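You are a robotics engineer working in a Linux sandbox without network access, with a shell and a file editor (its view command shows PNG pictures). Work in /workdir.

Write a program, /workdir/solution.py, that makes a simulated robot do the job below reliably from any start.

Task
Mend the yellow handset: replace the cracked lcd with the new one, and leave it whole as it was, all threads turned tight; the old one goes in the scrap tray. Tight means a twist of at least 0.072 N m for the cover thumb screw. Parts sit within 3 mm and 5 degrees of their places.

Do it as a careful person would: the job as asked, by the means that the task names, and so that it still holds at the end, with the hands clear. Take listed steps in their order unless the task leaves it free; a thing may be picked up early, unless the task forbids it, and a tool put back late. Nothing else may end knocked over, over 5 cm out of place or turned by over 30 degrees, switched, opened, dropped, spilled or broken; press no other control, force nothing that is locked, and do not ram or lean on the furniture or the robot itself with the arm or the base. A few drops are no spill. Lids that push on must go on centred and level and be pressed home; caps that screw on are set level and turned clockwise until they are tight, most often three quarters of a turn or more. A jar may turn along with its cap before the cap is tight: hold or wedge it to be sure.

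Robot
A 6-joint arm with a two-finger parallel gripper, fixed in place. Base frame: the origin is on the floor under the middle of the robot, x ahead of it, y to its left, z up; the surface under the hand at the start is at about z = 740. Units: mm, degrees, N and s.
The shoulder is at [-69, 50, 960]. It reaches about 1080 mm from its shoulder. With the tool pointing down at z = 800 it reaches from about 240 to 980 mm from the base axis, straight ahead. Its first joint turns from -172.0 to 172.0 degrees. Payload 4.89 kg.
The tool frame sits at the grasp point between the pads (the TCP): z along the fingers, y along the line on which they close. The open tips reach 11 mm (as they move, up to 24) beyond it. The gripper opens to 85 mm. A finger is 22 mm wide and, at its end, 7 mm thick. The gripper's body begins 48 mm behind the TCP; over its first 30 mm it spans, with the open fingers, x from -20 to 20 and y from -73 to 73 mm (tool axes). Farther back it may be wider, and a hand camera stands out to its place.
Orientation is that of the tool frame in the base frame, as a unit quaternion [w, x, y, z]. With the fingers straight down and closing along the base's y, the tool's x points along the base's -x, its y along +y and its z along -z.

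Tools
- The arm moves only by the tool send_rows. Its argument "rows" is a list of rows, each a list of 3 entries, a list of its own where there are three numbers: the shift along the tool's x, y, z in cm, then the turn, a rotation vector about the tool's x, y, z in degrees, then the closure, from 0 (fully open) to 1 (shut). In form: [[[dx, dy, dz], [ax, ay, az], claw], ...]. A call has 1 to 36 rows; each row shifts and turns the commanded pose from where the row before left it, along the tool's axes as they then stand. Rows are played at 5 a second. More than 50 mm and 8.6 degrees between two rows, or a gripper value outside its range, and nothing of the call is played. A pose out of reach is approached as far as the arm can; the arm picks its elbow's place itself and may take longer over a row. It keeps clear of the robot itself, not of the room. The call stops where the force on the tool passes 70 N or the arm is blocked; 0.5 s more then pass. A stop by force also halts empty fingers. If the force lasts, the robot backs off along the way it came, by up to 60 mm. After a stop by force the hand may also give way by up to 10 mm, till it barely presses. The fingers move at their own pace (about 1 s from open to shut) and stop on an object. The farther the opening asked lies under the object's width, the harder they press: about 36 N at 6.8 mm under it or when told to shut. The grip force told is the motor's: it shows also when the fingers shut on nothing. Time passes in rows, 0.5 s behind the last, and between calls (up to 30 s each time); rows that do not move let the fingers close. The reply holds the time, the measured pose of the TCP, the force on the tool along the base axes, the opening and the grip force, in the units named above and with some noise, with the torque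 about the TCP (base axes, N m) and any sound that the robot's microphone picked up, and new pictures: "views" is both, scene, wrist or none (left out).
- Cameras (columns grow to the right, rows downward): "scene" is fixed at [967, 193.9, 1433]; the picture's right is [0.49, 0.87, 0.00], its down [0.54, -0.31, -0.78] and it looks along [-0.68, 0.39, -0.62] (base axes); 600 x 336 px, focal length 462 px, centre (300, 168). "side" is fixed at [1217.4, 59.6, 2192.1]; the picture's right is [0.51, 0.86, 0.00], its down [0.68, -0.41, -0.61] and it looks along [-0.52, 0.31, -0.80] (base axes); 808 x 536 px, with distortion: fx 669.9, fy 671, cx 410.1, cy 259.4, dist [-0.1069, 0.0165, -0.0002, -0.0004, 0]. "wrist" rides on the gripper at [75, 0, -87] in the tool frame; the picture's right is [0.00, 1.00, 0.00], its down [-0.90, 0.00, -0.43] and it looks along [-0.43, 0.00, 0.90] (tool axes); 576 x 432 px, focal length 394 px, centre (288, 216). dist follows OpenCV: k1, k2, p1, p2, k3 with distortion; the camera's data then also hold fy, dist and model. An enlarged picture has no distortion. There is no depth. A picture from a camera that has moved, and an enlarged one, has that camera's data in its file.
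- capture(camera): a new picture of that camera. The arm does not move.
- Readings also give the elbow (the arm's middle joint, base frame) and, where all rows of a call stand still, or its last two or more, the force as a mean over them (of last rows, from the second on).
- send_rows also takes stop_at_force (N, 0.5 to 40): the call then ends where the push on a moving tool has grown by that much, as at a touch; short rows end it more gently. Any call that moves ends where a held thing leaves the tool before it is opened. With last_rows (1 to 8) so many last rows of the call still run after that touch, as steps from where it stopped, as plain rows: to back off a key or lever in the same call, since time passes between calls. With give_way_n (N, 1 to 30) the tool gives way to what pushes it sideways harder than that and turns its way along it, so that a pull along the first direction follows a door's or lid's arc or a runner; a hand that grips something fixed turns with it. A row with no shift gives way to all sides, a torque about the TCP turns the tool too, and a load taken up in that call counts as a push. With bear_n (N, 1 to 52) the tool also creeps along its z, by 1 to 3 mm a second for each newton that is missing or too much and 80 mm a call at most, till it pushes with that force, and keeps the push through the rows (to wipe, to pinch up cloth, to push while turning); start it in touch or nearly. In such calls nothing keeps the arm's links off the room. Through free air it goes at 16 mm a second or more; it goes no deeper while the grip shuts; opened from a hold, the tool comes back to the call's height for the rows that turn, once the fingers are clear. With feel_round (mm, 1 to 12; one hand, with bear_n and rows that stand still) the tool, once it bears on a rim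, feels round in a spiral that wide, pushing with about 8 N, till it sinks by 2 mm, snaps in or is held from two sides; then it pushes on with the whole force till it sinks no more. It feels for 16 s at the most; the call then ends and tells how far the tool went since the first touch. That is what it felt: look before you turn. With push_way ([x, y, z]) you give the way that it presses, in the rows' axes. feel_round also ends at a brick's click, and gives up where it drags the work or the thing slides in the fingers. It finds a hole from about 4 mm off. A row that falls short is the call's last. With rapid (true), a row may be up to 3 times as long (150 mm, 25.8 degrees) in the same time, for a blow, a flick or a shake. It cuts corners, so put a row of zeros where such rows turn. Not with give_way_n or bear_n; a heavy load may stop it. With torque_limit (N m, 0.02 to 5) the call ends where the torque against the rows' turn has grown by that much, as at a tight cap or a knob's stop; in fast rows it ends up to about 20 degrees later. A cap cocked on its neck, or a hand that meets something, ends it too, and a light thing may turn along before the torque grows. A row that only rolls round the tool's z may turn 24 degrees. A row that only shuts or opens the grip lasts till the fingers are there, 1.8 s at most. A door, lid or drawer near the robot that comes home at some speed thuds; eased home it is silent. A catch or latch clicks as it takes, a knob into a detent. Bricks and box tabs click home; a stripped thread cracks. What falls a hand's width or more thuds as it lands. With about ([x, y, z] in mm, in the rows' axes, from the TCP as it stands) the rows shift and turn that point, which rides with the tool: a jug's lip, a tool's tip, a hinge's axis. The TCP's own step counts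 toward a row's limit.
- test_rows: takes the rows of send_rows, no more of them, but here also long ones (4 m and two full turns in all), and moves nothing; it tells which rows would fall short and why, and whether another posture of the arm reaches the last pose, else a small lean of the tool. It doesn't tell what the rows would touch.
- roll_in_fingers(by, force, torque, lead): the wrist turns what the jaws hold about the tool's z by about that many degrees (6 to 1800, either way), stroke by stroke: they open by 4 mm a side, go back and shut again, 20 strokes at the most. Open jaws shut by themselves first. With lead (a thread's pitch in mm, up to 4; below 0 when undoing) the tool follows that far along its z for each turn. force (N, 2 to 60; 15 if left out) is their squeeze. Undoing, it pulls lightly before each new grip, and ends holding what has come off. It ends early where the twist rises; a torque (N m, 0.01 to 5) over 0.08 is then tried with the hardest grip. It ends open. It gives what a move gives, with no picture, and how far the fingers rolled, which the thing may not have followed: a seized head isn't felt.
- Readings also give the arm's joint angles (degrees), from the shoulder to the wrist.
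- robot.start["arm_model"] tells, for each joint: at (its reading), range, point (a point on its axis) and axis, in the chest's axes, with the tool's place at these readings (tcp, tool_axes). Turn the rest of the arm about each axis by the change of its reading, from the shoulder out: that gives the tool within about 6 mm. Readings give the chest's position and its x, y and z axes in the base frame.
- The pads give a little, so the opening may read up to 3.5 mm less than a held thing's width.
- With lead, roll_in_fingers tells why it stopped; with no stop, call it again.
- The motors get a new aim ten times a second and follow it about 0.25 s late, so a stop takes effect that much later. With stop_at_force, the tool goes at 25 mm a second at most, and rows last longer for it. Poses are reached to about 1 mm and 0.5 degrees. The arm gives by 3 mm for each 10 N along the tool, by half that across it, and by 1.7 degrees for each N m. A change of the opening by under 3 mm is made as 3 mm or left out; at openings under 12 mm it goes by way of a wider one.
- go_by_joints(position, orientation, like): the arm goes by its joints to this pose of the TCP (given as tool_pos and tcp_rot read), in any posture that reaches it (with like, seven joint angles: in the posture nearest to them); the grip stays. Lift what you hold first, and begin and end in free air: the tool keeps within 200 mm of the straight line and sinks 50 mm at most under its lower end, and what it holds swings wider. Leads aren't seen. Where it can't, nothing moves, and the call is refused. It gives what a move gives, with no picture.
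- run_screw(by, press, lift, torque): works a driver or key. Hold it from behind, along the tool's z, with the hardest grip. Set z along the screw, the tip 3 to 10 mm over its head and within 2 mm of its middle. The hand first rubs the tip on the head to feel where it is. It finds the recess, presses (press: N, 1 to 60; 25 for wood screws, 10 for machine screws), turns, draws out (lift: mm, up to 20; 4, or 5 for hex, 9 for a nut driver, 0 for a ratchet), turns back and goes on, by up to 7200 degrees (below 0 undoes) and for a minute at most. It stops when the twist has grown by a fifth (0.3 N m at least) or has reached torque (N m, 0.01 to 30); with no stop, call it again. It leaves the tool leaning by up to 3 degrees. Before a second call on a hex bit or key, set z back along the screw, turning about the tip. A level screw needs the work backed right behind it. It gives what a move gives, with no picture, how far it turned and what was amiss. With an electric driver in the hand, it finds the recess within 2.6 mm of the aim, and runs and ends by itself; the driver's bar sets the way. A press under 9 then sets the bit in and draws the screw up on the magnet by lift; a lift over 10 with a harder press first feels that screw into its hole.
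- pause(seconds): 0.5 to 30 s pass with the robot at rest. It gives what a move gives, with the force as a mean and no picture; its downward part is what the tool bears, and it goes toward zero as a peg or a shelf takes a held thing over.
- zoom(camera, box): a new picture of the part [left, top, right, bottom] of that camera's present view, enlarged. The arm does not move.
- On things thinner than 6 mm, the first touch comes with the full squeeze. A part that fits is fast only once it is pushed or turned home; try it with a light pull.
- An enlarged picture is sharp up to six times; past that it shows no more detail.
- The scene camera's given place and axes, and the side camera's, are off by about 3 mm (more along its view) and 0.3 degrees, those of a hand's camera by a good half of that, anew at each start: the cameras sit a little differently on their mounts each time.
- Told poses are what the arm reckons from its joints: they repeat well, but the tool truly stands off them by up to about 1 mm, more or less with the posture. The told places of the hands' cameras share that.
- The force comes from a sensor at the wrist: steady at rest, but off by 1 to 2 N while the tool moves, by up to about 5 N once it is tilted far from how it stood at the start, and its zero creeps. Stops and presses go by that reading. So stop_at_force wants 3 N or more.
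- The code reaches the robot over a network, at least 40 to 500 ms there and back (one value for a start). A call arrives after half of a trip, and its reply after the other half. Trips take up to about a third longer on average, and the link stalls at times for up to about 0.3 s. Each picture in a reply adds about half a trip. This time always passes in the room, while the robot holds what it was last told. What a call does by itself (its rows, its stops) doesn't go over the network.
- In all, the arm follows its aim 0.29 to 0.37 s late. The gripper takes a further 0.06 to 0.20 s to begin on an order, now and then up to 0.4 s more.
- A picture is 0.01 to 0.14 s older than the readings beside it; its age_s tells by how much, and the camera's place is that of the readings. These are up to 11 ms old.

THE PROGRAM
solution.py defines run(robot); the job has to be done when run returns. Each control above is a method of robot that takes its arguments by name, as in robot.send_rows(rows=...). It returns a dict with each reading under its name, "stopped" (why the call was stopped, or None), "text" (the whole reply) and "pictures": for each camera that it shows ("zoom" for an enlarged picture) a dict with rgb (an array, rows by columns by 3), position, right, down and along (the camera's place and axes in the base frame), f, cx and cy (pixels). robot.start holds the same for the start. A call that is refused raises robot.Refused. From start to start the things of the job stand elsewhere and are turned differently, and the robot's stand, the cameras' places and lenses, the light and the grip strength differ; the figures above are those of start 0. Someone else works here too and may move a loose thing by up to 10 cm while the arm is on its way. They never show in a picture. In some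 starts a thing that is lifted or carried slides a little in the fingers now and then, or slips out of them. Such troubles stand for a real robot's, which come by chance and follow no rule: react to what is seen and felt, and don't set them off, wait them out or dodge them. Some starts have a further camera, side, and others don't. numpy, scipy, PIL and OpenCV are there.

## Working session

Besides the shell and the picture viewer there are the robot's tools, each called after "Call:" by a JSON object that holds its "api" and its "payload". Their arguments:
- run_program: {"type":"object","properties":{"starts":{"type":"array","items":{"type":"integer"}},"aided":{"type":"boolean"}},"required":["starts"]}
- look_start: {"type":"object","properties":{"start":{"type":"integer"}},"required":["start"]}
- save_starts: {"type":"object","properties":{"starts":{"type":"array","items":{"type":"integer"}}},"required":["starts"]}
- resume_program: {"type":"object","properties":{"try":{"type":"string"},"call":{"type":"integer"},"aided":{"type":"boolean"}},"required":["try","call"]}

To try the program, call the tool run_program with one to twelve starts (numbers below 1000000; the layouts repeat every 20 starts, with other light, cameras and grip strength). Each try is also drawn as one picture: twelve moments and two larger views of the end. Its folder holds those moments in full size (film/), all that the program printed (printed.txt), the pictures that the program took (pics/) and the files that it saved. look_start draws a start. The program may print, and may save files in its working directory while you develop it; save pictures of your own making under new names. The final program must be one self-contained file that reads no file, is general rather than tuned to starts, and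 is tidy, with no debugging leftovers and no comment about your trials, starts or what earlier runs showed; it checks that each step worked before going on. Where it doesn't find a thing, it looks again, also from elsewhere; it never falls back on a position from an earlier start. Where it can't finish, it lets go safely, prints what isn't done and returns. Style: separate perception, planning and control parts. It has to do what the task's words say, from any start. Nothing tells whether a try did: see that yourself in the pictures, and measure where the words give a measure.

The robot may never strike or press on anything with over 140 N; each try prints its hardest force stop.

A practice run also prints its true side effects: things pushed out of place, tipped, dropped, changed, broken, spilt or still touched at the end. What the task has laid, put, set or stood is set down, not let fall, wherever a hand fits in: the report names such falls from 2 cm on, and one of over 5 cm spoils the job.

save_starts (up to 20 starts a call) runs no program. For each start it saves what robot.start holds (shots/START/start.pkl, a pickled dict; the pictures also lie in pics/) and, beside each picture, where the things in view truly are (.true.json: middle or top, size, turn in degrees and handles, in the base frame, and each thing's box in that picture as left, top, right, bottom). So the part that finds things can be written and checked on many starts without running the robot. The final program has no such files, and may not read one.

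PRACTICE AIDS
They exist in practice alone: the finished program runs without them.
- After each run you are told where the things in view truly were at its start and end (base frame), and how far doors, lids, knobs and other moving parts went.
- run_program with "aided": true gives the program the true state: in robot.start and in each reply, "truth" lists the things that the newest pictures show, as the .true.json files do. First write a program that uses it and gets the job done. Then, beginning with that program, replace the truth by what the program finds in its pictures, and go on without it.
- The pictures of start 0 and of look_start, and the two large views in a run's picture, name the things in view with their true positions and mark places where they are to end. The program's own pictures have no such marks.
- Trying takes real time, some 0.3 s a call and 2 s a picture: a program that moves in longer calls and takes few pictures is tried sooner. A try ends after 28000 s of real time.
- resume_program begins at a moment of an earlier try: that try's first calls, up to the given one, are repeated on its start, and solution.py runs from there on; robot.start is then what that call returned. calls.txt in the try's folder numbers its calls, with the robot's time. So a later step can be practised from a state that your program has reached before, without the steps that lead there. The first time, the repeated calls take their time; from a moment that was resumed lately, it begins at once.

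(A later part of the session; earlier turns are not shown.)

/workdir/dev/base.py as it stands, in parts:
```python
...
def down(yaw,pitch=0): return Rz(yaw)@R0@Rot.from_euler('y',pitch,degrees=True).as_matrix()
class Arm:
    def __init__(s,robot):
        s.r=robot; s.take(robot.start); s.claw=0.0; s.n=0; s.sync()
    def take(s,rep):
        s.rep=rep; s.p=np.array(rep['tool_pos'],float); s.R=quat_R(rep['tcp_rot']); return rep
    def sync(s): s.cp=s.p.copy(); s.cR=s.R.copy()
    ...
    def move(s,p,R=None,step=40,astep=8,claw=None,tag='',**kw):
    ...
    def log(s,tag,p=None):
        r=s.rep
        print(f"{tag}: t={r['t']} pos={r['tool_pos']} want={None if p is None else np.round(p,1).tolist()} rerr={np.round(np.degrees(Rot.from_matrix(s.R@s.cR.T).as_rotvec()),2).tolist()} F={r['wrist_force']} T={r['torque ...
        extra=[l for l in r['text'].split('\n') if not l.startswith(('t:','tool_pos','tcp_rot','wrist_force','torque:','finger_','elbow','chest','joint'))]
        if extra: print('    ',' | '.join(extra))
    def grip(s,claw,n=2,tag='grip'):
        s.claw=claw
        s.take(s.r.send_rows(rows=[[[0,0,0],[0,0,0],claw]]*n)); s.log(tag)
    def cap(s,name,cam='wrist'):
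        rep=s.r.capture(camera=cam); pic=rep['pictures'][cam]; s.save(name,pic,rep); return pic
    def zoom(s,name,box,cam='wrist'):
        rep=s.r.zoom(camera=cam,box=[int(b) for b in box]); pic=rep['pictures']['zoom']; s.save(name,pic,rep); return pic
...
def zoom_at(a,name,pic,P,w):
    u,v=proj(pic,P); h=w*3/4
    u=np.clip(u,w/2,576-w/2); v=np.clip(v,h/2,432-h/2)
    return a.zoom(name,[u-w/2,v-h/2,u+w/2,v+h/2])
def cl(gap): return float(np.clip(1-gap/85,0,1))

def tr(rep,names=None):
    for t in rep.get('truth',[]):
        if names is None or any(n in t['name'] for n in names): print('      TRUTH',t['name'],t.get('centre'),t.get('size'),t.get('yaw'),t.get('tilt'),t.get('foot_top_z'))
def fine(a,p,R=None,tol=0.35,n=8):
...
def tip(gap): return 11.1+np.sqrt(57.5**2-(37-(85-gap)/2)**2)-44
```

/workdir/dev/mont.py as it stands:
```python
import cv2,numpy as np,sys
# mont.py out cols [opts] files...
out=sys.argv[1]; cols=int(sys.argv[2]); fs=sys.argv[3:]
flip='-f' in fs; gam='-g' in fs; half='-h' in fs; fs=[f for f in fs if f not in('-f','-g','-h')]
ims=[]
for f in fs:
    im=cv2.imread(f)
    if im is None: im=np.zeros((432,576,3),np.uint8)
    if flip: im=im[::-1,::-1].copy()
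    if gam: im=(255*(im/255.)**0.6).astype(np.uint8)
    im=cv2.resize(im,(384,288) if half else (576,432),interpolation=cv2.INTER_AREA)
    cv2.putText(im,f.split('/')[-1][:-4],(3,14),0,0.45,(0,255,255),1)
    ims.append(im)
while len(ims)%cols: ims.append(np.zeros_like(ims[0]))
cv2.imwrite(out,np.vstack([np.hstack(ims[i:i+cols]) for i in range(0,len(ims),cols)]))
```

Call:
{"api": "resume_program", "payload": {"try": "007_start0", "call": 11, "aided": true}}

```text
start 0: the program ran to its end; ended at 383 s after 45 calls; force stops 0; side effects: none; picture: runs/008_start0/film.png
truly, at the start (base frame, mm): new lcd middle [498.0, 438.0, 754.0], turned 159.0 degrees; handset chassis middle [390.0, 555.0, 768.0], turned 0.0 degrees; handset back cover middle [390.0, 555.0, 778.0], turned 0.0 degrees; handset front cover middle [390.0, 555.0, 770.0], turned 0.0 degrees; cover thumb screw middle [334.0, 555.0, 784.0], turned 0.0 degrees; cover thumb screw middle [443.0, 555.0, 784.0], turned 0.0 degrees; scrap top [590.0, 670.0, 744.0], turned 0.0 degrees; parts rest middle [190.0, 645.0, 746.0], turned 0.0 degrees; screw stand middle [390.0, 670.0, 746.0], turned 0.0 degrees; leaflet middle [390.0, 914.0, 873.0], turned 0.0 degrees
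truly, at the end (base frame, mm): new lcd middle [498.0, 438.0, 754.0], turned 159.0 degrees; handset chassis middle [390.0, 555.0, 768.0], turned 0.0 degrees; handset back cover middle [390.0, 555.0, 778.0], turned 0.0 degrees; handset front cover middle [390.0, 555.0, 770.0], turned 0.0 degrees; cover thumb screw middle [373.0, 670.0, 753.0], turned -3.0 degrees; cover thumb screw middle [443.0, 555.0, 787.0], turned -175.0 degrees; scrap top [590.0, 670.0, 744.0], turned 0.0 degrees; screw stand middle [390.0, 670.0, 746.0], turned 0.0 degrees; parts rest middle [508.0, 469.0, 746.0], turned 11.0 degrees; parts rest middle [190.0, 645.0, 746.0], turned 0.0 degrees; scrap tray middle [590.0, 670.0, 752.0], turned 0.0 degrees; leaflet middle [390.0, 914.0, 873.0], turned 0.0 degrees
786.0] [15.0, 15.0, 16.0] -162.0 0 [778.0, 794.0]
      TRUTH screw stand [390.0, 670.0, 746.0] [60.0, 30.0, 12.0] 0.0 0 [740.0, 752.0]
roll: t=358.0 pos=[443.8, 555.5, 815.5] want=None rerr=[-0.85, -0.17, -170.01] F=[-0.4, 0.3, -0.2] T=[-0.02, -0.05, 0.01] gap=22.4 ff=0.1 stop=None
     mean force: [-0.31, 0.39, -0.02] | fingers rolled: -710.0 | strokes: 5
      TRUTH cover thumb screw [373.0, 670.0, 753.0] [15.0, 15.0, 16.0] -3.0 0 [745.0, 761.0]
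      TRUTH cover thumb screw [443.0, 555.0, 787.0] [15.0, 15.0, 16.0] -175.0 0 [779.0, 795.0]
      TRUTH screw stand [390.0, 670.0, 746.0] [60.0, 30.0, 12.0] 0.0 0 [740.0, 752.0]
move: t=359.4 pos=[443.9, 555.4, 845.4] want=[443.8, 555.5, 845.5] rerr=[0.0, 0.0, 0.0] F=[-0.1, 0.2, 0.3] T=[-0.02, -0.02, -0.02] gap=0.0 ff=29.2 stop=None
[43.8, 34.5, 0.0, 90.0, 123.9, 89.8, -146.2]
move: t=362.6 pos=[406.7, 669.6, 850.2] want=[407, 670, 850] rerr=[0.0, 0.0, 0.23] F=[0.1, 0.0, 0.6] T=[0.01, -0.01, -0.01] gap=0.0 ff=28.8 stop=None
move: t=365.8 pos=[406.3, 669.5, 849.9] want=[407, 670, 850] rerr=[0.0, 0.11, 0.23] F=[-0.1, 0.3, -0.3] T=[-0.02, -0.02, 0.0] gap=0.0 ff=29.3 stop=None
fine7: t=374.8 pos=[407.3, 670.0, 795.4] want=[407.0, 670.0, 795.0] rerr=[0.0, 0.11, 0.23] F=[0.2, 0.5, -0.1] T=[-0.06, 0.02, 0.0] gap=0.0 ff=28.7 stop=None
move: t=377.7 pos=[406.5, 669.9, 776.1] want=[407, 670, 770] rerr=[0.0, 0.11, 0.23] F=[-0.1, 0.7, 0.9] T=[-0.06, -0.06, 0.01] gap=0.0 ff=29.1 stop=stopped in row 12: the force on the tool changed by as much as was asked; the commanded pose now lies on the row's line, as far along as the tool got
     stopped in row 12: the force on the tool changed by as much as was asked; the commanded pose now lies on the row's line, as far along as the tool got
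grip: t=380.0 pos=[406.5, 669.9, 776.0] want=None rerr=[0.0, 0.11, 0.23] F=[-0.1, 0.5, 0.3] T=[-0.05, -0.04, 0.01] gap=26.0 ff=0.1 stop=None
     mean force: [-0.08, 0.37, 0.6]
move: t=381.0 pos=[406.2, 669.8, 849.7] want=[407, 670, 850] rerr=[0.0, 0.0, 0.23] F=[0.2, -0.4, -0.2] T=[0.07, 0.03, 0.0] gap=26.0 ff=0.1 stop=None
      TRUTH cover thumb screw [373.0, 670.0, 753.0] [15.0, 15.0, 16.0] -3.0 0 [745.0, 761.0]
      TRUTH cover thumb screw [443.0, 555.0, 787.0] [15.0, 15.0, 16.0] -175.0 0 [779.0, 795.0]
      TRUTH screw stand [390.0, 670.0, 746.0] [60.0, 30.0, 12.0] 0.0 0 [740.0, 752.0]
move: t=382.7 pos=[389.9, 554.4, 880.3] want=[390, 555, 880] rerr=[0.34, 0.0, 0.34] F=[-0.3, -0.1, 0.2] T=[0.02, -0.04, -0.01] gap=84.7 ff=0.1 stop=None
```

```bash
cd /workdir; cat runs/008*/calls.txt | sed -n 12,45p | tr '\n' ';'; grep -n "roll:" -A1 runs/008*/printed.txt | cut -c1-200; head -8 runs/008*/printed.txt | cut -c1-200
```

```text
12 202.4 s send_rows;13 205.7 s send_rows;14 209.0 s send_rows;15 209.0 s capture;16 209.1 s zoom;17 211.1 s send_rows;18 211.9 s send_rows;19 212.8 s send_rows;20 213.7 s send_rows;21 214.6 s send_rows;22 215.4 s send_rows;23 216.3 s send_rows;24 217.2 s send_rows;25 218.1 s send_rows;26 220.5 s send_rows;27 222.0 s send_rows;28 223.1 s send_rows;29 223.1 s capture;30 224.7 s send_rows;31 225.7 s send_rows;32 227.0 s send_rows;33 227.9 s send_rows;34 295.8 s roll_in_fingers;35 295.8 s capture;36 358.0 s roll_in_fingers;37 358.1 s capture;38 359.4 s send_rows;39 362.6 s send_rows;40 365.8 s send_rows;41 367.7 s send_rows;42 368.6 s send_rows;43 369.5 s send_rows;44 370.4 s send_rows;45 371.2 s send_rows;16:roll: t=295.8 pos=[443.2, 554.8, 812.4] want=None rerr=[-0.81, 0.49, -159.83] F=[0.0, 0.0, 0.8] T=[0.02, -0.01, 0.0] gap=22.4 ff=0.0 stop=None
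17-     mean force: [-0.02, -0.04, 0.88] | fingers rolled: -920.0 | strokes: 6
--
21:roll: t=358.0 pos=[443.8, 555.5, 815.5] want=None rerr=[-0.85, -0.17, -170.01] F=[-0.4, 0.3, -0.2] T=[-0.02, -0.05, 0.01] gap=22.4 ff=0.1 stop=None
22-     mean force: [-0.31, 0.39, -0.02] | fingers rolled: -710.0 | strokes: 5
move: t=202.4 pos=[334.2, 555.4, 850.8] want=[333.9, 555.0, 851.1] rerr=[0.0, 0.0, 0.0] F=[-0.2, 0.2, 0.2] T=[-0.01, -0.04, -0.01] gap=14.8 ff=35.9 stop=None
move: t=205.7 pos=[373.1, 670.1, 849.7] want=[373, 670, 850] rerr=[0.35, -0.29, 0.3] F=[0.0, 0.0, 0.5] T=[0.01, -0.01, -0.01] gap=14.8 ff=36.2 stop=None
move: t=209.0 pos=[373.2, 670.6, 849.9] want=[373, 670, 850] rerr=[0.11, -0.11, 0.11] F=[-0.4, 0.3, 0.0] T=[-0.05, -0.06, 0.01] gap=14.8 ff=36.2 stop=None
fine7: t=218.1 pos=[373.3, 670.3, 794.5] want=[373.0, 670.0, 795.0] rerr=[0.11, -0.11, 0.23] F=[0.2, 0.1, 0.2] T=[-0.03, 0.03, 0.0] gap=14.8 ff=36.0 stop=None
move: t=220.5 pos=[373.2, 670.7, 780.4] want=[373, 670, 770] rerr=[0.11, -0.11, 0.23] F=[0.3, 0.3, 0.7] T=[-0.02, 0.03, 0.01] gap=14.8 ff=35.8 stop=stopped in row 9: the force on the tool changed by a
     stopped in row 9: the force on the tool changed by as much as was asked; the commanded pose now lies on the row's line, as far along as the tool got
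grip: t=222.0 pos=[373.1, 670.7, 780.4] want=None rerr=[0.11, -0.11, 0.23] F=[0.3, 0.2, 0.1] T=[-0.04, 0.05, 0.01] gap=26.4 ff=0.1 stop=None
     mean force: [0.24, 0.23, 0.23]
```

```bash
cd /workdir; cat >> dev/base.py <<'E'
def yaw_of(R): return np.degrees(np.arctan2(-R[1,0],-R[0,0]))
def survey(a,name,x=390,y=555,z=770):
    a.move([x+15,y,900],down(0,25.5),claw=0)
    pic=a.cap(name); tr(a.r.capture(camera='wrist'),['handset','lcd','board','batt','camera','speaker'])
    zoom_at(a,name+'a',pic,[x-33,y,z],192); zoom_at(a,name+'b',pic,[x+33,y,z],192)
E
cat > dev/e1.py <<'E'
def run(robot):
    a=Arm(robot)
    rep=robot.pause(seconds=0.5); a.take(rep); a.sync()
    a.take(robot.roll_in_fingers(by=-1800,force=30,lead=-0.7)); a.log('roll')
    if not a.rep['stopped']:
        a.take(robot.roll_in_fingers(by=-1800,force=30,lead=-0.7)); a.log('roll')
    a.sync(); a.claw=1
    a.move(a.cp+[0,0,30],step=10)
    print(a.rep['joint angles'])
    a.move([407,670,850],down(100))
    a.move([407,670,850],down(0))
    fine(a,[407,670,795])
    a.move([407,670,770],step=2,stop_at_force=3)
    a.grip(cl(26),3)
    a.move([407,670,850])
    tr(robot.capture(camera='wrist'),['screw'])
    a.cap('stand')
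    a.move([390,555,880],claw=0)
    a.cap('noscrews')
    # back cover
    a.move([390,555,830],claw=cl(68))
    fine(a,[390,555,774.5+tip(56)])
    a.grip(cl(52),4)
    a.move(a.cp+[0,0,8],step=1)
    a.move(a.cp+[0,0,40],step=10)
    a.cap('cover_held')
    a.move([190,740,840],down(0),step=20)
    fine(a,[190,740,785])
    a.move([190,740,765],step=2,stop_at_force=3)
    a.grip(cl(68),3)
    a.move([190,740,850])
    a.cap('cover_rest')
    tr(robot.capture(camera='wrist'))
    a.move([390,555,880],claw=0)
    a.cap('nocover')
    tr(robot.capture(camera='wrist'))
E
sed -i 's/s.r=robot; s.take(robot.start);/s.r=robot; s.take(robot.start if "tool_pos" in robot.start else robot.pause(seconds=0.5));/' dev/base.py
cat dev/base.py dev/e1.py > solution.py
```

```text
(no output)
```

Call:
{"api": "resume_program", "payload": {"try": "008_start0", "call": 36, "aided": true}}

```text
start 0: the program ran to its end; ended at 467 s after 40 calls; force stops 0; side effects: none; picture: runs/009_start0/film.png
truly, at the start (base frame, mm): new lcd middle [498.0, 438.0, 754.0], turned 159.0 degrees; handset chassis middle [390.0, 555.0, 768.0], turned 0.0 degrees; handset back cover middle [390.0, 555.0, 778.0], turned 0.0 degrees; handset front cover middle [390.0, 555.0, 770.0], turned 0.0 degrees; cover thumb screw middle [334.0, 555.0, 784.0], turned 0.0 degrees; cover thumb screw middle [443.0, 555.0, 784.0], turned 0.0 degrees; scrap top [590.0, 670.0, 744.0], turned 0.0 degrees; parts rest middle [190.0, 645.0, 746.0], turned 0.0 degrees; screw stand middle [390.0, 670.0, 746.0], turned 0.0 degrees; leaflet middle [390.0, 914.0, 873.0], turned 0.0 degrees
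truly, at the end (base frame, mm): new lcd middle [498.0, 438.0, 754.0], turned 159.0 degrees; handset chassis middle [390.0, 555.0, 768.0], turned 0.0 degrees; handset battery middle [389.0, 555.0, 776.0], turned 0.0 degrees; handset back cover middle [190.0, 739.0, 757.0], turned 0.0 degrees; handset front cover middle [390.0, 555.0, 770.0], turned 0.0 degrees; loudspeaker middle [349.0, 555.0, 777.0], turned 0.0 degrees; handset camera middle [429.0, 555.0, 777.0], turned 0.0 degrees; cover thumb screw middle [373.0, 670.0, 753.0], turned -3.0 degrees; cover thumb screw middle [407.0, 670.0, 753.0], turned -8.0 degrees; scrap top [590.0, 670.0, 744.0], turned 0.0 degrees; screw stand middle [390.0, 670.0, 746.0], turned 0.0 degrees; parts rest middle [508.0, 469.0, 746.0], turned 11.0 degrees; parts rest middle [190.0, 645.0, 746.0], turned 0.0 degrees; scrap tray middle [590.0, 670.0, 752.0], turned 0.0 degrees; leaflet middle [390.0, 914.0, 873.0], turned 0.0 degrees
p=68.0 ff=0.1 stop=None
      TRUTH new lcd [498.0, 438.0, 754.0] [47.0, 40.0, 5.0] 159.0 0 [752.0, 757.0]
      TRUTH handset chassis [390.0, 555.0, 768.0] [132.0, 56.0, 14.0] 0.0 0 [761.0, 775.0]
      TRUTH handset back cover [190.0, 739.0, 757.0] [132.0, 56.0, 11.0] 0.0 0 [752.0, 763.0]
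      TRUTH handset front cover [390.0, 555.0, 770.0] [132.0, 56.0, 23.0] 0.0 0 [758.0, 781.0]
      TRUTH cover thumb screw [373.0, 670.0, 753.0] [15.0, 15.0, 16.0] -3.0 0 [745.0, 761.0]
      TRUTH cover thumb screw [407.0, 670.0, 753.0] [15.0, 15.0, 16.0] -8.0 0 [745.0, 761.0]
      TRUTH scrap None [104.0, 94.0] 0.0 None None
      TRUTH parts rest [190.0, 645.0, 746.0] [64.0, 290.0, 12.0] 0.0 0 [740.0, 752.0]
      TRUTH screw stand [390.0, 670.0, 746.0] [60.0, 30.0, 12.0] 0.0 0 [740.0, 752.0]
      TRUTH leaflet [390.0, 914.0, 873.0] [420.0, 193.0, 265.0] 0.0 0 [740.0, 1005.0]
      TRUTH scrap tray [590.0, 670.0, 752.0] [110.0, 100.0, 24.0] 0.0 0 [740.0, 764.0]
      TRUTH parts rest [508.0, 469.0, 746.0] [58.0, 80.0, 12.0] 11.0 0 [740.0, 752.0]
move: t=466.3 pos=[390.5, 553.9, 880.4] want=[390, 555, 880] rerr=[0.23, -0.11, 0.0] F=[0.5, 0.5, -0.1] T=[-0.09, 0.07, 0.02] gap=85.1 ff=0.0 stop=None
      TRUTH new lcd [498.0, 438.0, 754.0] [47.0, 40.0, 5.0] 159.0 0 [752.0, 757.0]
      TRUTH handset chassis [390.0, 555.0, 768.0] [132.0, 56.0, 14.0] 0.0 0 [761.0, 775.0]
      TRUTH handset battery [389.0, 555.0, 776.0] [53.0, 34.0, 8.0] 0.0 0 [773.0, 780.0]
      TRUTH handset back cover [190.0, 739.0, 757.0] [132.0, 56.0, 11.0] 0.0 0 [752.0, 763.0]
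      TRUTH handset front cover [390.0, 555.0, 770.0] [132.0, 56.0, 23.0] 0.0 0 [758.0, 781.0]
      TRUTH loudspeaker [349.0, 555.0, 777.0] [16.0, 32.0, 8.0] 0.0 0 [773.0, 781.0]
      TRUTH handset camera [429.0, 555.0, 777.0] [14.0, 14.0, 8.0] 0.0 0 [773.0, 781.0]
      TRUTH cover thumb screw [373.0, 670.0, 753.0] [15.0, 15.0, 16.0] -3.0 0 [745.0, 761.0]
      TRUTH cover thumb screw [407.0, 670.0, 753.0] [15.0, 15.0, 16.0] -8.0 0 [745.0, 761.0]
      TRUTH scrap None [104.0, 94.0] 0.0 None None
      TRUTH screw stand [390.0, 670.0, 746.0] [60.0, 30.0, 12.0] 0.0 0 [740.0, 752.0]
      TRUTH parts rest [508.0, 469.0, 746.0] [58.0, 80.0, 12.0] 11.0 0 [740.0, 752.0]
      TRUTH parts rest [190.0, 645.0, 746.0] [64.0, 290.0, 12.0] 0.0 0 [740.0, 752.0]
      TRUTH scrap tray [590.0, 670.0, 752.0] [110.0, 100.0, 24.0] 0.0 0 [740.0, 764.0]
      TRUTH leaflet [390.0, 914.0, 873.0] [420.0, 193.0, 265.0] 0.0 0 [740.0, 1005.0]
```

```bash
cd /workdir; d=$(ls -d runs/009*); cut -c1-200 $d/printed.txt | grep -v "stopped in row" | head -24; python3 dev/mont.py dev/a.png 3 runs/008*/x_scr_heldz.png $d/x_{stand,noscrews,cover_held,cover_rest,nocover}.png
```

```text
roll: t=419.3 pos=[442.8, 555.2, 821.6] want=None rerr=[-0.2, -0.36, -0.23] F=[-0.1, 0.3, 0.2] T=[-0.04, -0.02, -0.01] gap=14.8 ff=36.2 stop=it has come off its thread and is still held
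     fingers rolled: -720.0 | strokes: 5 | stopped: it has come off its thread and is still held
move: t=420.6 pos=[443.1, 555.3, 851.7] want=[442.8, 555.2, 851.6] rerr=[0.0, 0.0, 0.0] F=[-0.4, 0.6, -0.6] T=[-0.08, -0.07, 0.01] gap=14.8 ff=36.2 stop=None
[44.0, 33.9, 0.0, 90.0, 123.6, 90.1, -145.8]
move: t=423.7 pos=[407.1, 669.9, 850.2] want=[407, 670, 850] rerr=[0.1, -0.24, -0.02] F=[0.1, -0.1, -0.2] T=[0.03, 0.01, 0.0] gap=14.8 ff=35.6 stop=None
move: t=427.0 pos=[407.0, 669.8, 850.1] want=[407, 670, 850] rerr=[-0.11, -0.11, 0.46] F=[0.1, 0.4, -0.1] T=[-0.05, 0.01, 0.01] gap=14.8 ff=35.4 stop=None
fine2: t=430.6 pos=[407.0, 669.8, 794.6] want=[407.0, 670.0, 795.0] rerr=[0.0, -0.11, 0.46] F=[0.3, 0.7, 0.2] T=[-0.08, 0.02, 0.01] gap=14.8 ff=35.8 stop=None
grip: t=434.8 pos=[406.9, 670.3, 781.4] want=None rerr=[0.0, -0.11, 0.0] F=[0.4, 0.6, 0.4] T=[-0.09, 0.06, 0.0] gap=25.6 ff=0.0 stop=None
     mean force: [0.39, 0.68, 0.59]
move: t=435.9 pos=[406.8, 669.8, 849.9] want=[407, 670, 850] rerr=[0.0, -0.11, 0.0] F=[0.2, 0.1, 0.3] T=[0.0, 0.04, -0.01] gap=25.6 ff=0.0 stop=None
      TRUTH cover thumb screw [373.0, 670.0, 753.0] [15.0, 15.0, 16.0] -3.0 0 [745.0, 761.0]
      TRUTH cover thumb screw [407.0, 670.0, 753.0] [15.0, 15.0, 16.0] -8.0 0 [745.0, 761.0]
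      TRUTH screw stand [390.0, 670.0, 746.0] [60.0, 30.0, 12.0] 0.0 0 [740.0, 752.0]
move: t=437.5 pos=[389.9, 554.5, 879.9] want=[390, 555, 880] rerr=[0.23, -0.23, 0.0] F=[-0.2, 1.0, 0.0] T=[-0.13, -0.02, 0.0] gap=85.1 ff=0.1 stop=None
move: t=438.7 pos=[390.0, 554.9, 829.6] want=[390, 555, 830] rerr=[0.11, -0.23, 0.0] F=[0.5, 0.2, 0.1] T=[-0.02, 0.07, 0.02] gap=68.4 ff=0.0 stop=None
fine1: t=441.1 pos=[390.2, 555.1, 795.0] want=[390.0, 555.0, 794.5] rerr=[0.11, -0.23, 0.0] F=[0.1, 0.1, 0.8] T=[0.0, 0.02, 0.02] gap=68.4 ff=0.2 stop=None
grip: t=442.9 pos=[390.2, 555.1, 795.1] want=None rerr=[0.11, -0.23, 0.0] F=[0.1, 0.3, 0.9] T=[-0.02, 0.02, 0.03] gap=56.0 ff=17.2 stop=None
     mean force: [0.13, 0.18, 0.86]
move: t=445.2 pos=[390.1, 555.0, 802.4] want=[389.9, 554.9, 802.9] rerr=[0.11, -0.23, 0.0] F=[-0.2, 0.3, -0.4] T=[-0.03, -0.04, 0.0] gap=56.0 ff=16.9 stop=None
move: t=446.7 pos=[389.6, 554.5, 842.9] want=[389.9, 554.9, 842.9] rerr=[0.11, -0.23, 0.0] F=[0.1, 0.1, 0.0] T=[-0.01, 0.0, 0.02] gap=56.0 ff=17.2 stop=None
move: t=450.3 pos=[189.1, 738.5, 839.6] want=[190, 740, 840] rerr=[0.11, -0.23, 0.0] F=[0.2, 0.3, 0.1] T=[-0.02, 0.03, 0.01] gap=56.0 ff=16.9 stop=None
fine7: t=459.2 pos=[190.2, 740.3, 784.1] want=[190.0, 740.0, 785.0] rerr=[0.11, -0.23, 0.0] F=[-0.1, 0.3, 0.4] T=[-0.04, -0.02, 0.0] gap=56.0 ff=17.3 stop=None
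grip: t=463.0 pos=[189.7, 739.5, 774.7] want=None rerr=[0.11, -0.23, 0.0] F=[0.3, -0.2, 0.5] T=[0.03, 0.05, 0.03] gap=68.0 ff=0.0 stop=None
     mean force: [0.39, -0.28, 0.6]
```

View /workdir/dev/a.png

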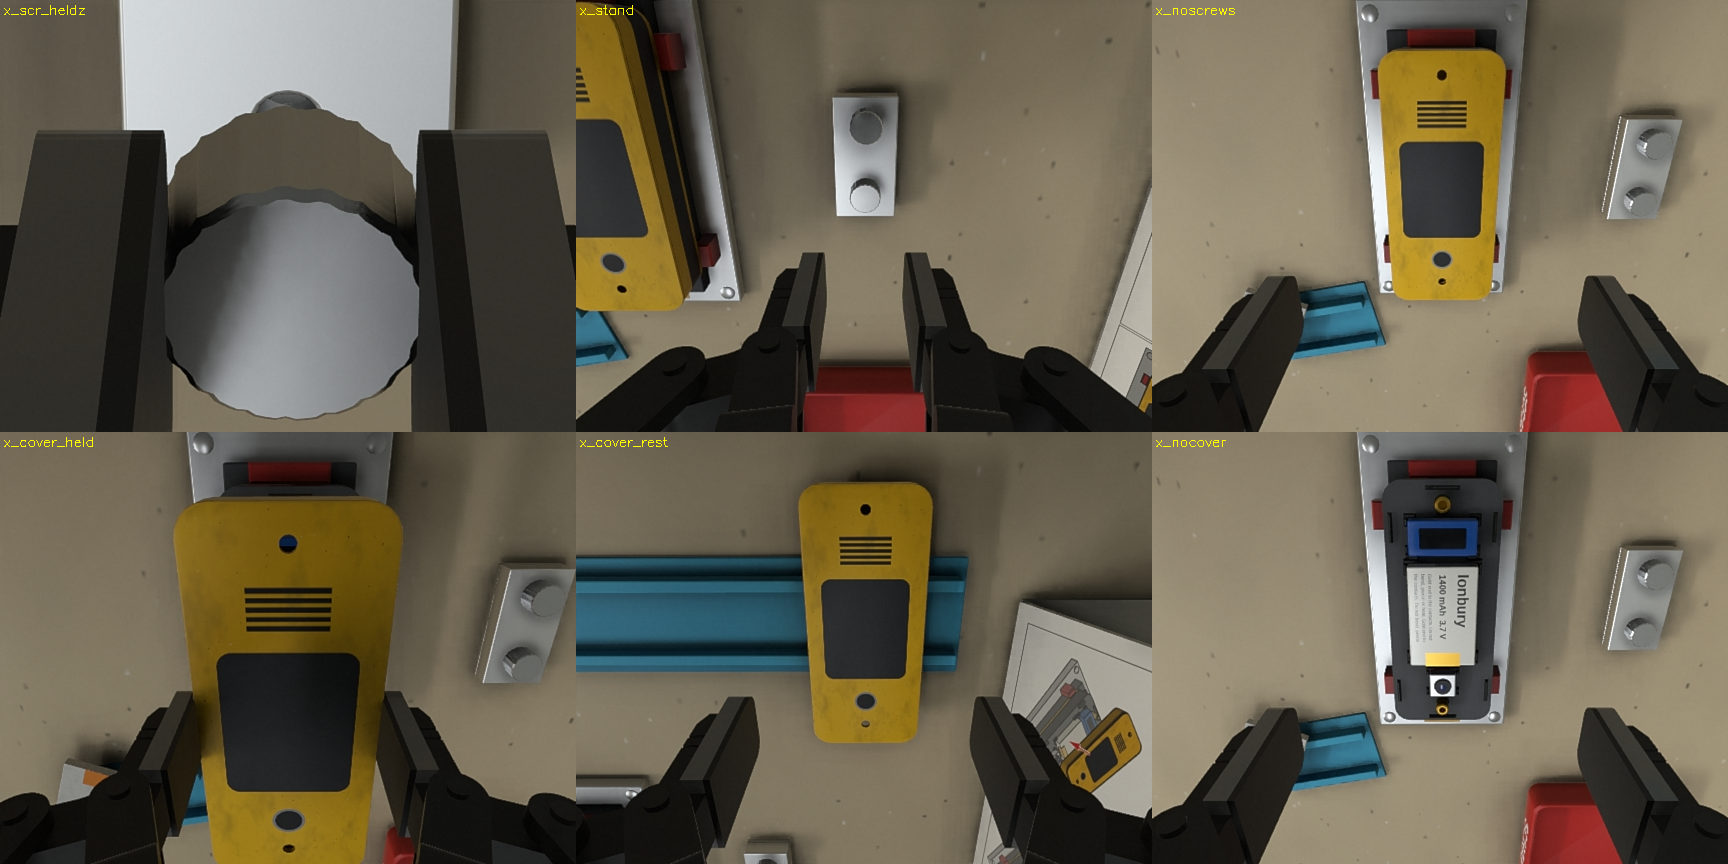

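```bash
cd /workdir; tail -1 runs/009*/calls.txt; cat > dev/e1.py <<'E'
def run(robot):
    a=Arm(robot)
    a.move([390,555,880],down(0),claw=0)
    survey(a,'ch')
    a.move([390,555,830],down(0),claw=cl(68))
    fine(a,[390,555,764+tip(56)])
    a.grip(cl(52),4)
    a.move(a.cp+[0,0,14],step=1)
    a.move(a.cp+[0,0,40],step=10)
    a.cap('chassis_held')
    a.move([190,645,840],down(0),step=15)
    a.move([190,645,785],step=10)
    a.move([190,645,765],step=2,stop_at_force=3)
    a.grip(cl(68),3)
    a.move([190,645,850])
    a.cap('chassis_rest')
    a.move([390,555,880],claw=0)
    a.cap('nochassis')
    survey(a,'bd')
    a.move([390,500,950],down(90,-25))
    a.move([390,490,830],down(90,-35))
    pic=a.cap('side')
    zoom_at(a,'s0',pic,[350,535,768],192)
    zoom_at(a,'s1',pic,[430,535,768],192)
    a.move([390,555,900],down(0))
E
cat dev/base.py dev/e1.py > solution.py
```

```text
76 466.5 s capture
```

Call:
{"api": "resume_program", "payload": {"try": "009_start0", "call": 76, "aided": true}}

```text
start 0: the program ran to its end; ended at 509 s after 39 calls; force stops 0; side effects: none; picture: runs/010_start0/film.png
truly, at the start (base frame, mm): new lcd middle [498.0, 438.0, 754.0], turned 159.0 degrees; handset chassis middle [390.0, 555.0, 768.0], turned 0.0 degrees; handset back cover middle [390.0, 555.0, 778.0], turned 0.0 degrees; handset front cover middle [390.0, 555.0, 770.0], turned 0.0 degrees; cover thumb screw middle [334.0, 555.0, 784.0], turned 0.0 degrees; cover thumb screw middle [443.0, 555.0, 784.0], turned 0.0 degrees; scrap top [590.0, 670.0, 744.0], turned 0.0 degrees; parts rest middle [190.0, 645.0, 746.0], turned 0.0 degrees; screw stand middle [390.0, 670.0, 746.0], turned 0.0 degrees; leaflet middle [390.0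, 914.0, 873.0], turned 0.0 degrees
truly, at the end (base frame, mm): new lcd middle [498.0, 438.0, 754.0], turned 159.0 degrees; handset main board middle [390.0, 555.0, 768.0], turned 0.0 degrees; handset chassis middle [190.0, 644.0, 759.0], turned 0.0 degrees; handset battery middle [189.0, 644.0, 767.0], turned 0.0 degrees; handset back cover middle [190.0, 739.0, 757.0], turned 0.0 degrees; handset front cover middle [390.0, 555.0, 770.0], turned 0.0 degrees; handset camera middle [229.0, 644.0, 768.0], turned 0.0 degrees; cover thumb screw middle [373.0, 670.0, 753.0], turned -3.0 degrees; cover thumb screw middle [407.0, 670.0, 753.0], turned -8.0 degrees; cracked lcd middle [412.0, 555.0, 764.0], turned 0.0 degrees; scrap top [590.0, 670.0, 744.0], turned 0.0 degrees; screw stand middle [390.0, 670.0, 746.0], turned 0.0 degrees; parts rest middle [508.0, 469.0, 746.0], turned 11.0 degrees; parts rest middle [190.0, 645.0, 746.0], turned 0.0 degrees; scrap tray middle [590.0, 670.0, 752.0], turned 0.0 degrees; leaflet middle [390.0, 914.0, 873.0], turned 0.0 degrees
 stop=None
move: t=489.9 pos=[189.7, 644.7, 840.9] want=[190, 645, 840] rerr=[-0.23, -0.11, 0.11] F=[0.5, 0.3, -0.2] T=[-0.02, 0.09, -0.01] gap=56.0 ff=21.0 stop=None
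move: t=491.7 pos=[189.8, 644.6, 786.1] want=[190, 645, 785] rerr=[-0.23, 0.0, 0.11] F=[0.4, 0.5, 0.3] T=[-0.06, 0.05, 0.02] gap=56.0 ff=21.2 stop=None
move: t=493.9 pos=[190.6, 644.7, 774.7] want=[190, 645, 765] rerr=[-0.23, 0.0, 0.11] F=[0.1, -0.1, 0.8] T=[0.01, 0.01, 0.02] gap=56.0 ff=20.6 stop=stopped in row 8: the force on the tool changed by as much as was asked; the commanded pose now lies on the row's line, as far along as the tool got
     stopped in row 8: the force on the tool changed by as much as was asked; the commanded pose now lies on the row's line, as far along as the tool got
grip: t=495.6 pos=[190.6, 644.7, 774.7] want=None rerr=[-0.23, 0.0, 0.11] F=[0.2, 0.1, 0.6] T=[0.01, 0.02, 0.03] gap=68.0 ff=0.1 stop=None
     mean force: [0.02, 0.08, 0.67]
move: t=496.7 pos=[190.4, 644.2, 850.5] want=[190, 645, 850] rerr=[-0.11, -0.11, 0.11] F=[0.2, 0.1, 0.0] T=[-0.01, 0.04, -0.01] gap=68.0 ff=0.1 stop=None
move: t=498.6 pos=[391.0, 555.3, 879.6] want=[390, 555, 880] rerr=[-0.11, 0.11, 0.11] F=[-0.2, 0.3, -0.2] T=[-0.05, -0.04, 0.01] gap=85.1 ff=0.0 stop=None
move: t=500.2 pos=[405.9, 555.4, 899.7] want=[405, 555, 900] rerr=[-0.04, -0.21, 0.36] F=[1.7, -0.9, 0.3] T=[0.08, 0.2, -0.06] gap=85.1 ff=0.0 stop=None
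      TRUTH new lcd [498.0, 438.0, 754.0] [47.0, 40.0, 5.0] 159.0 0 [752.0, 757.0]
      TRUTH handset main board [390.0, 555.0, 768.0] [122.0, 46.0, 4.0] 0.0 0 [766.0, 770.0]
      TRUTH handset chassis [190.0, 644.0, 759.0] [132.0, 56.0, 14.0] 0.0 0 [752.0, 766.0]
      TRUTH handset battery [189.0, 644.0, 767.0] [53.0, 34.0, 8.0] 0.0 0 [764.0, 771.0]
      TRUTH handset back cover [190.0, 739.0, 757.0] [132.0, 56.0, 11.0] 0.0 0 [752.0, 763.0]
      TRUTH handset front cover [390.0, 555.0, 770.0] [132.0, 56.0, 23.0] 0.0 0 [758.0, 781.0]
      TRUTH handset camera [229.0, 644.0, 768.0] [14.0, 14.0, 8.0] 0.0 0 [764.0, 772.0]
move: t=503.9 pos=[390.7, 500.2, 950.5] want=[390, 500, 950] rerr=[-0.09, -0.13, 0.22] F=[-0.2, 0.1, -0.2] T=[-0.03, -0.06, -0.05] gap=85.1 ff=0.0 stop=None
move: t=505.4 pos=[390.9, 489.9, 830.8] want=[390, 490, 830] rerr=[-0.44, 0.06, 0.36] F=[0.0, 0.5, 0.1] T=[-0.09, -0.09, -0.05] gap=85.1 ff=0.1 stop=None
move: t=508.7 pos=[390.4, 554.6, 899.9] want=[390, 555, 900] rerr=[-0.23, 0.0, 0.0] F=[0.3, 0.3, 0.3] T=[-0.03, 0.03, 0.01] gap=85.1 ff=0.1 stop=None
```

```bash
cd /workdir; d=$(ls -d runs/010*); cut -c1-200 $d/printed.txt | grep -v "stopped in row" | head -30; tail -1 $d/calls.txt; python3 dev/mont.py dev/a.png 3 -g $d/x_{cha,chb,chassis_held,chassis_rest,bda,bdb,nochassis,s0,s1}.png
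```

```text
move: t=467.4 pos=[390.1, 555.8, 880.2] want=[390, 555, 880] rerr=[-0.34, 0.0, 0.0] F=[0.2, 0.1, 0.4] T=[-0.01, 0.02, 0.01] gap=85.1 ff=0.0 stop=None
move: t=468.9 pos=[404.6, 555.4, 900.4] want=[405, 555, 900] rerr=[-0.31, 0.15, 0.19] F=[1.1, 0.3, 0.3] T=[-0.06, 0.11, 0.02] gap=85.1 ff=0.0 stop=None
      TRUTH new lcd [498.0, 438.0, 754.0] [47.0, 40.0, 5.0] 159.0 0 [752.0, 757.0]
      TRUTH handset chassis [390.0, 555.0, 768.0] [132.0, 56.0, 14.0] 0.0 0 [761.0, 775.0]
      TRUTH handset battery [389.0, 555.0, 776.0] [53.0, 34.0, 8.0] 0.0 0 [773.0, 780.0]
      TRUTH handset back cover [190.0, 739.0, 757.0] [132.0, 56.0, 11.0] 0.0 0 [752.0, 763.0]
      TRUTH handset front cover [390.0, 555.0, 770.0] [132.0, 56.0, 23.0] 0.0 0 [758.0, 781.0]
      TRUTH loudspeaker [349.0, 555.0, 777.0] [16.0, 32.0, 8.0] 0.0 0 [773.0, 781.0]
      TRUTH handset camera [429.0, 555.0, 777.0] [14.0, 14.0, 8.0] 0.0 0 [773.0, 781.0]
move: t=470.7 pos=[390.1, 555.7, 830.4] want=[390, 555, 830] rerr=[0.0, 0.23, 0.11] F=[0.6, 0.7, 0.4] T=[-0.09, 0.06, 0.02] gap=68.0 ff=0.0 stop=None
fine7: t=479.4 pos=[390.5, 555.1, 783.5] want=[390.0, 555.0, 784.0] rerr=[-0.23, -0.11, 0.11] F=[0.6, 0.0, 0.8] T=[0.01, 0.08, 0.0] gap=68.0 ff=0.0 stop=None
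grip: t=481.1 pos=[390.5, 555.1, 783.6] want=None rerr=[-0.23, -0.11, 0.11] F=[0.5, 0.1, 0.8] T=[0.0, 0.07, 0.01] gap=56.0 ff=16.9 stop=None
     mean force: [0.45, 0.04, 0.71]
move: t=484.6 pos=[390.7, 555.1, 798.0] want=[390.2, 554.4, 797.7] rerr=[-0.23, -0.11, 0.11] F=[0.2, -0.3, -0.5] T=[0.06, 0.01, 0.02] gap=56.0 ff=20.9 stop=None
move: t=486.1 pos=[390.2, 554.9, 838.2] want=[390.2, 554.4, 837.7] rerr=[-0.23, -0.11, 0.11] F=[0.7, 0.2, -1.1] T=[-0.02, 0.09, -0.01] gap=56.0 ff=20.5 stop=None
move: t=489.9 pos=[189.7, 644.7, 840.9] want=[190, 645, 840] rerr=[-0.23, -0.11, 0.11] F=[0.5, 0.3, -0.2] T=[-0.02, 0.09, -0.01] gap=56.0 ff=21.0 stop=None
move: t=491.7 pos=[189.8, 644.6, 786.1] want=[190, 645, 785] rerr=[-0.23, 0.0, 0.11] F=[0.4, 0.5, 0.3] T=[-0.06, 0.05, 0.02] gap=56.0 ff=21.2 stop=None
grip: t=495.6 pos=[190.6, 644.7, 774.7] want=None rerr=[-0.23, 0.0, 0.11] F=[0.2, 0.1, 0.6] T=[0.01, 0.02, 0.03] gap=68.0 ff=0.1 stop=None
     mean force: [0.02, 0.08, 0.67]
move: t=496.7 pos=[190.4, 644.2, 850.5] want=[190, 645, 850] rerr=[-0.11, -0.11, 0.11] F=[0.2, 0.1, 0.0] T=[-0.01, 0.04, -0.01] gap=68.0 ff=0.1 stop=None
move: t=498.6 pos=[391.0, 555.3, 879.6] want=[390, 555, 880] rerr=[-0.11, 0.11, 0.11] F=[-0.2, 0.3, -0.2] T=[-0.05, -0.04, 0.01] gap=85.1 ff=0.0 stop=None
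move: t=500.2 pos=[405.9, 555.4, 899.7] want=[405, 555, 900] rerr=[-0.04, -0.21, 0.36] F=[1.7, -0.9, 0.3] T=[0.08, 0.2, -0.06] gap=85.1 ff=0.0 stop=None
      TRUTH new lcd [498.0, 438.0, 754.0] [47.0, 40.0, 5.0] 159.0 0 [752.0, 757.0]
      TRUTH handset main board [390.0, 555.0, 768.0] [122.0, 46.0, 4.0] 0.0 0 [766.0, 770.0]
      TRUTH handset chassis [190.0, 644.0, 759.0] [132.0, 56.0, 14.0] 0.0 0 [752.0, 766.0]
      TRUTH handset battery [189.0, 644.0, 767.0] [53.0, 34.0, 8.0] 0.0 0 [764.0, 771.0]
      TRUTH handset back cover [190.0, 739.0, 757.0] [132.0, 56.0, 11.0] 0.0 0 [752.0, 763.0]
      TRUTH handset front cover [390.0, 555.0, 770.0] [132.0, 56.0, 23.0] 0.0 0 [758.0, 781.0]
      TRUTH handset camera [229.0, 644.0, 768.0] [14.0, 14.0, 8.0] 0.0 0 [764.0, 772.0]
move: t=503.9 pos=[390.7, 500.2, 950.5] want=[390, 500, 950] rerr=[-0.09, -0.13, 0.22] F=[-0.2, 0.1, -0.2] T=[-0.03, -0.06, -0.05] gap=85.1 ff=0.0 stop=None
115 508.7 s send_rows
```

View /workdir/dev/a.png

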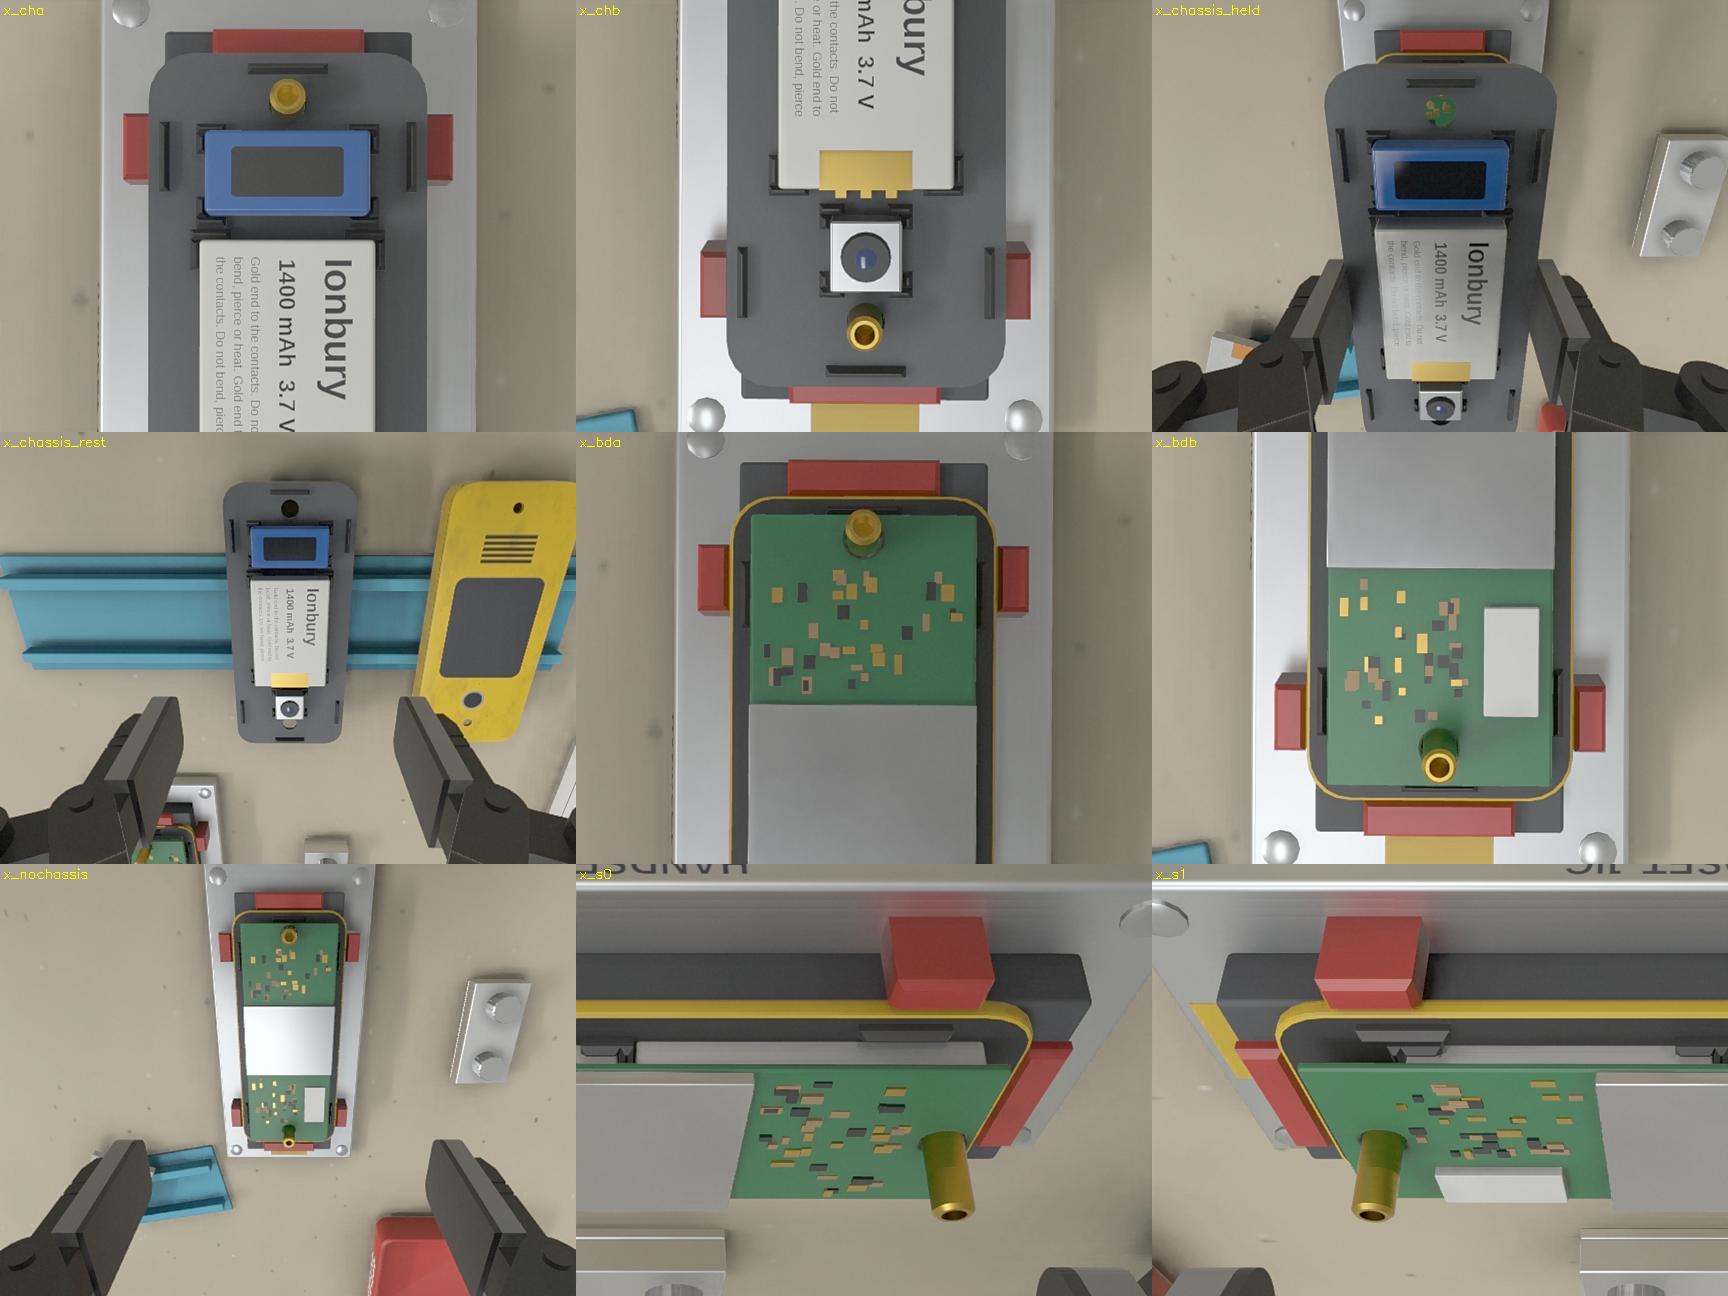

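```bash
cd /workdir; cat > dev/e1.py <<'E'
def run(robot):
    a=Arm(robot)
    a.move([390,555,830],down(0),claw=cl(56))
    fine(a,[390,555,765+tip(46)])
    a.grip(cl(42),4)
    a.move(a.cp+[0,0,18],step=1.5)
    a.move(a.cp+[0,0,40],step=10)
    a.cap('board_held')
    a.zoom('board_heldz',[144,0,432,216])
    a.move([190,550,840],down(0),step=15)
    a.move([190,550,785],step=10)
    a.move([190,550,765],step=2,stop_at_force=3)
    a.grip(cl(58),3)
    a.move([190,550,850])
    a.cap('board_rest')
    a.move([390,555,880],claw=0)
    a.cap('noboard')
    survey(a,'lcd')
    a.move([412,555,830],down(0),claw=cl(50))
    fine(a,[412,555,761.8+tip(40)])
    a.grip(cl(36),4)
    a.move(a.cp+[0,0,8],step=1.5)
    a.move(a.cp+[0,0,40],step=10)
    a.cap('lcd_held')
    a.zoom('lcd_heldz',[144,150,432,366])
    a.move([590,670,840],down(0),step=30)
    a.move([590,670,775],step=10)
    a.move([590,670,755],step=2,stop_at_force=3)
    a.grip(cl(50),3)
    a.move([590,670,880])
    a.cap('tray')
    survey(a,'pocket')
    a.move([390,500,950],down(90,-25))
    a.move([390,490,830],down(90,-35))
    pic=a.cap('side')
    zoom_at(a,'s0',pic,[390,545,764],120)
    zoom_at(a,'s1',pic,[430,545,764],120)
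    a.move([498+30,438,880],down(0))
    pic=a.cap('new')
    zoom_at(a,'newz',pic,[498,438,756],192)
E
cat dev/base.py dev/e1.py > solution.py
```

```text
(no output)
```

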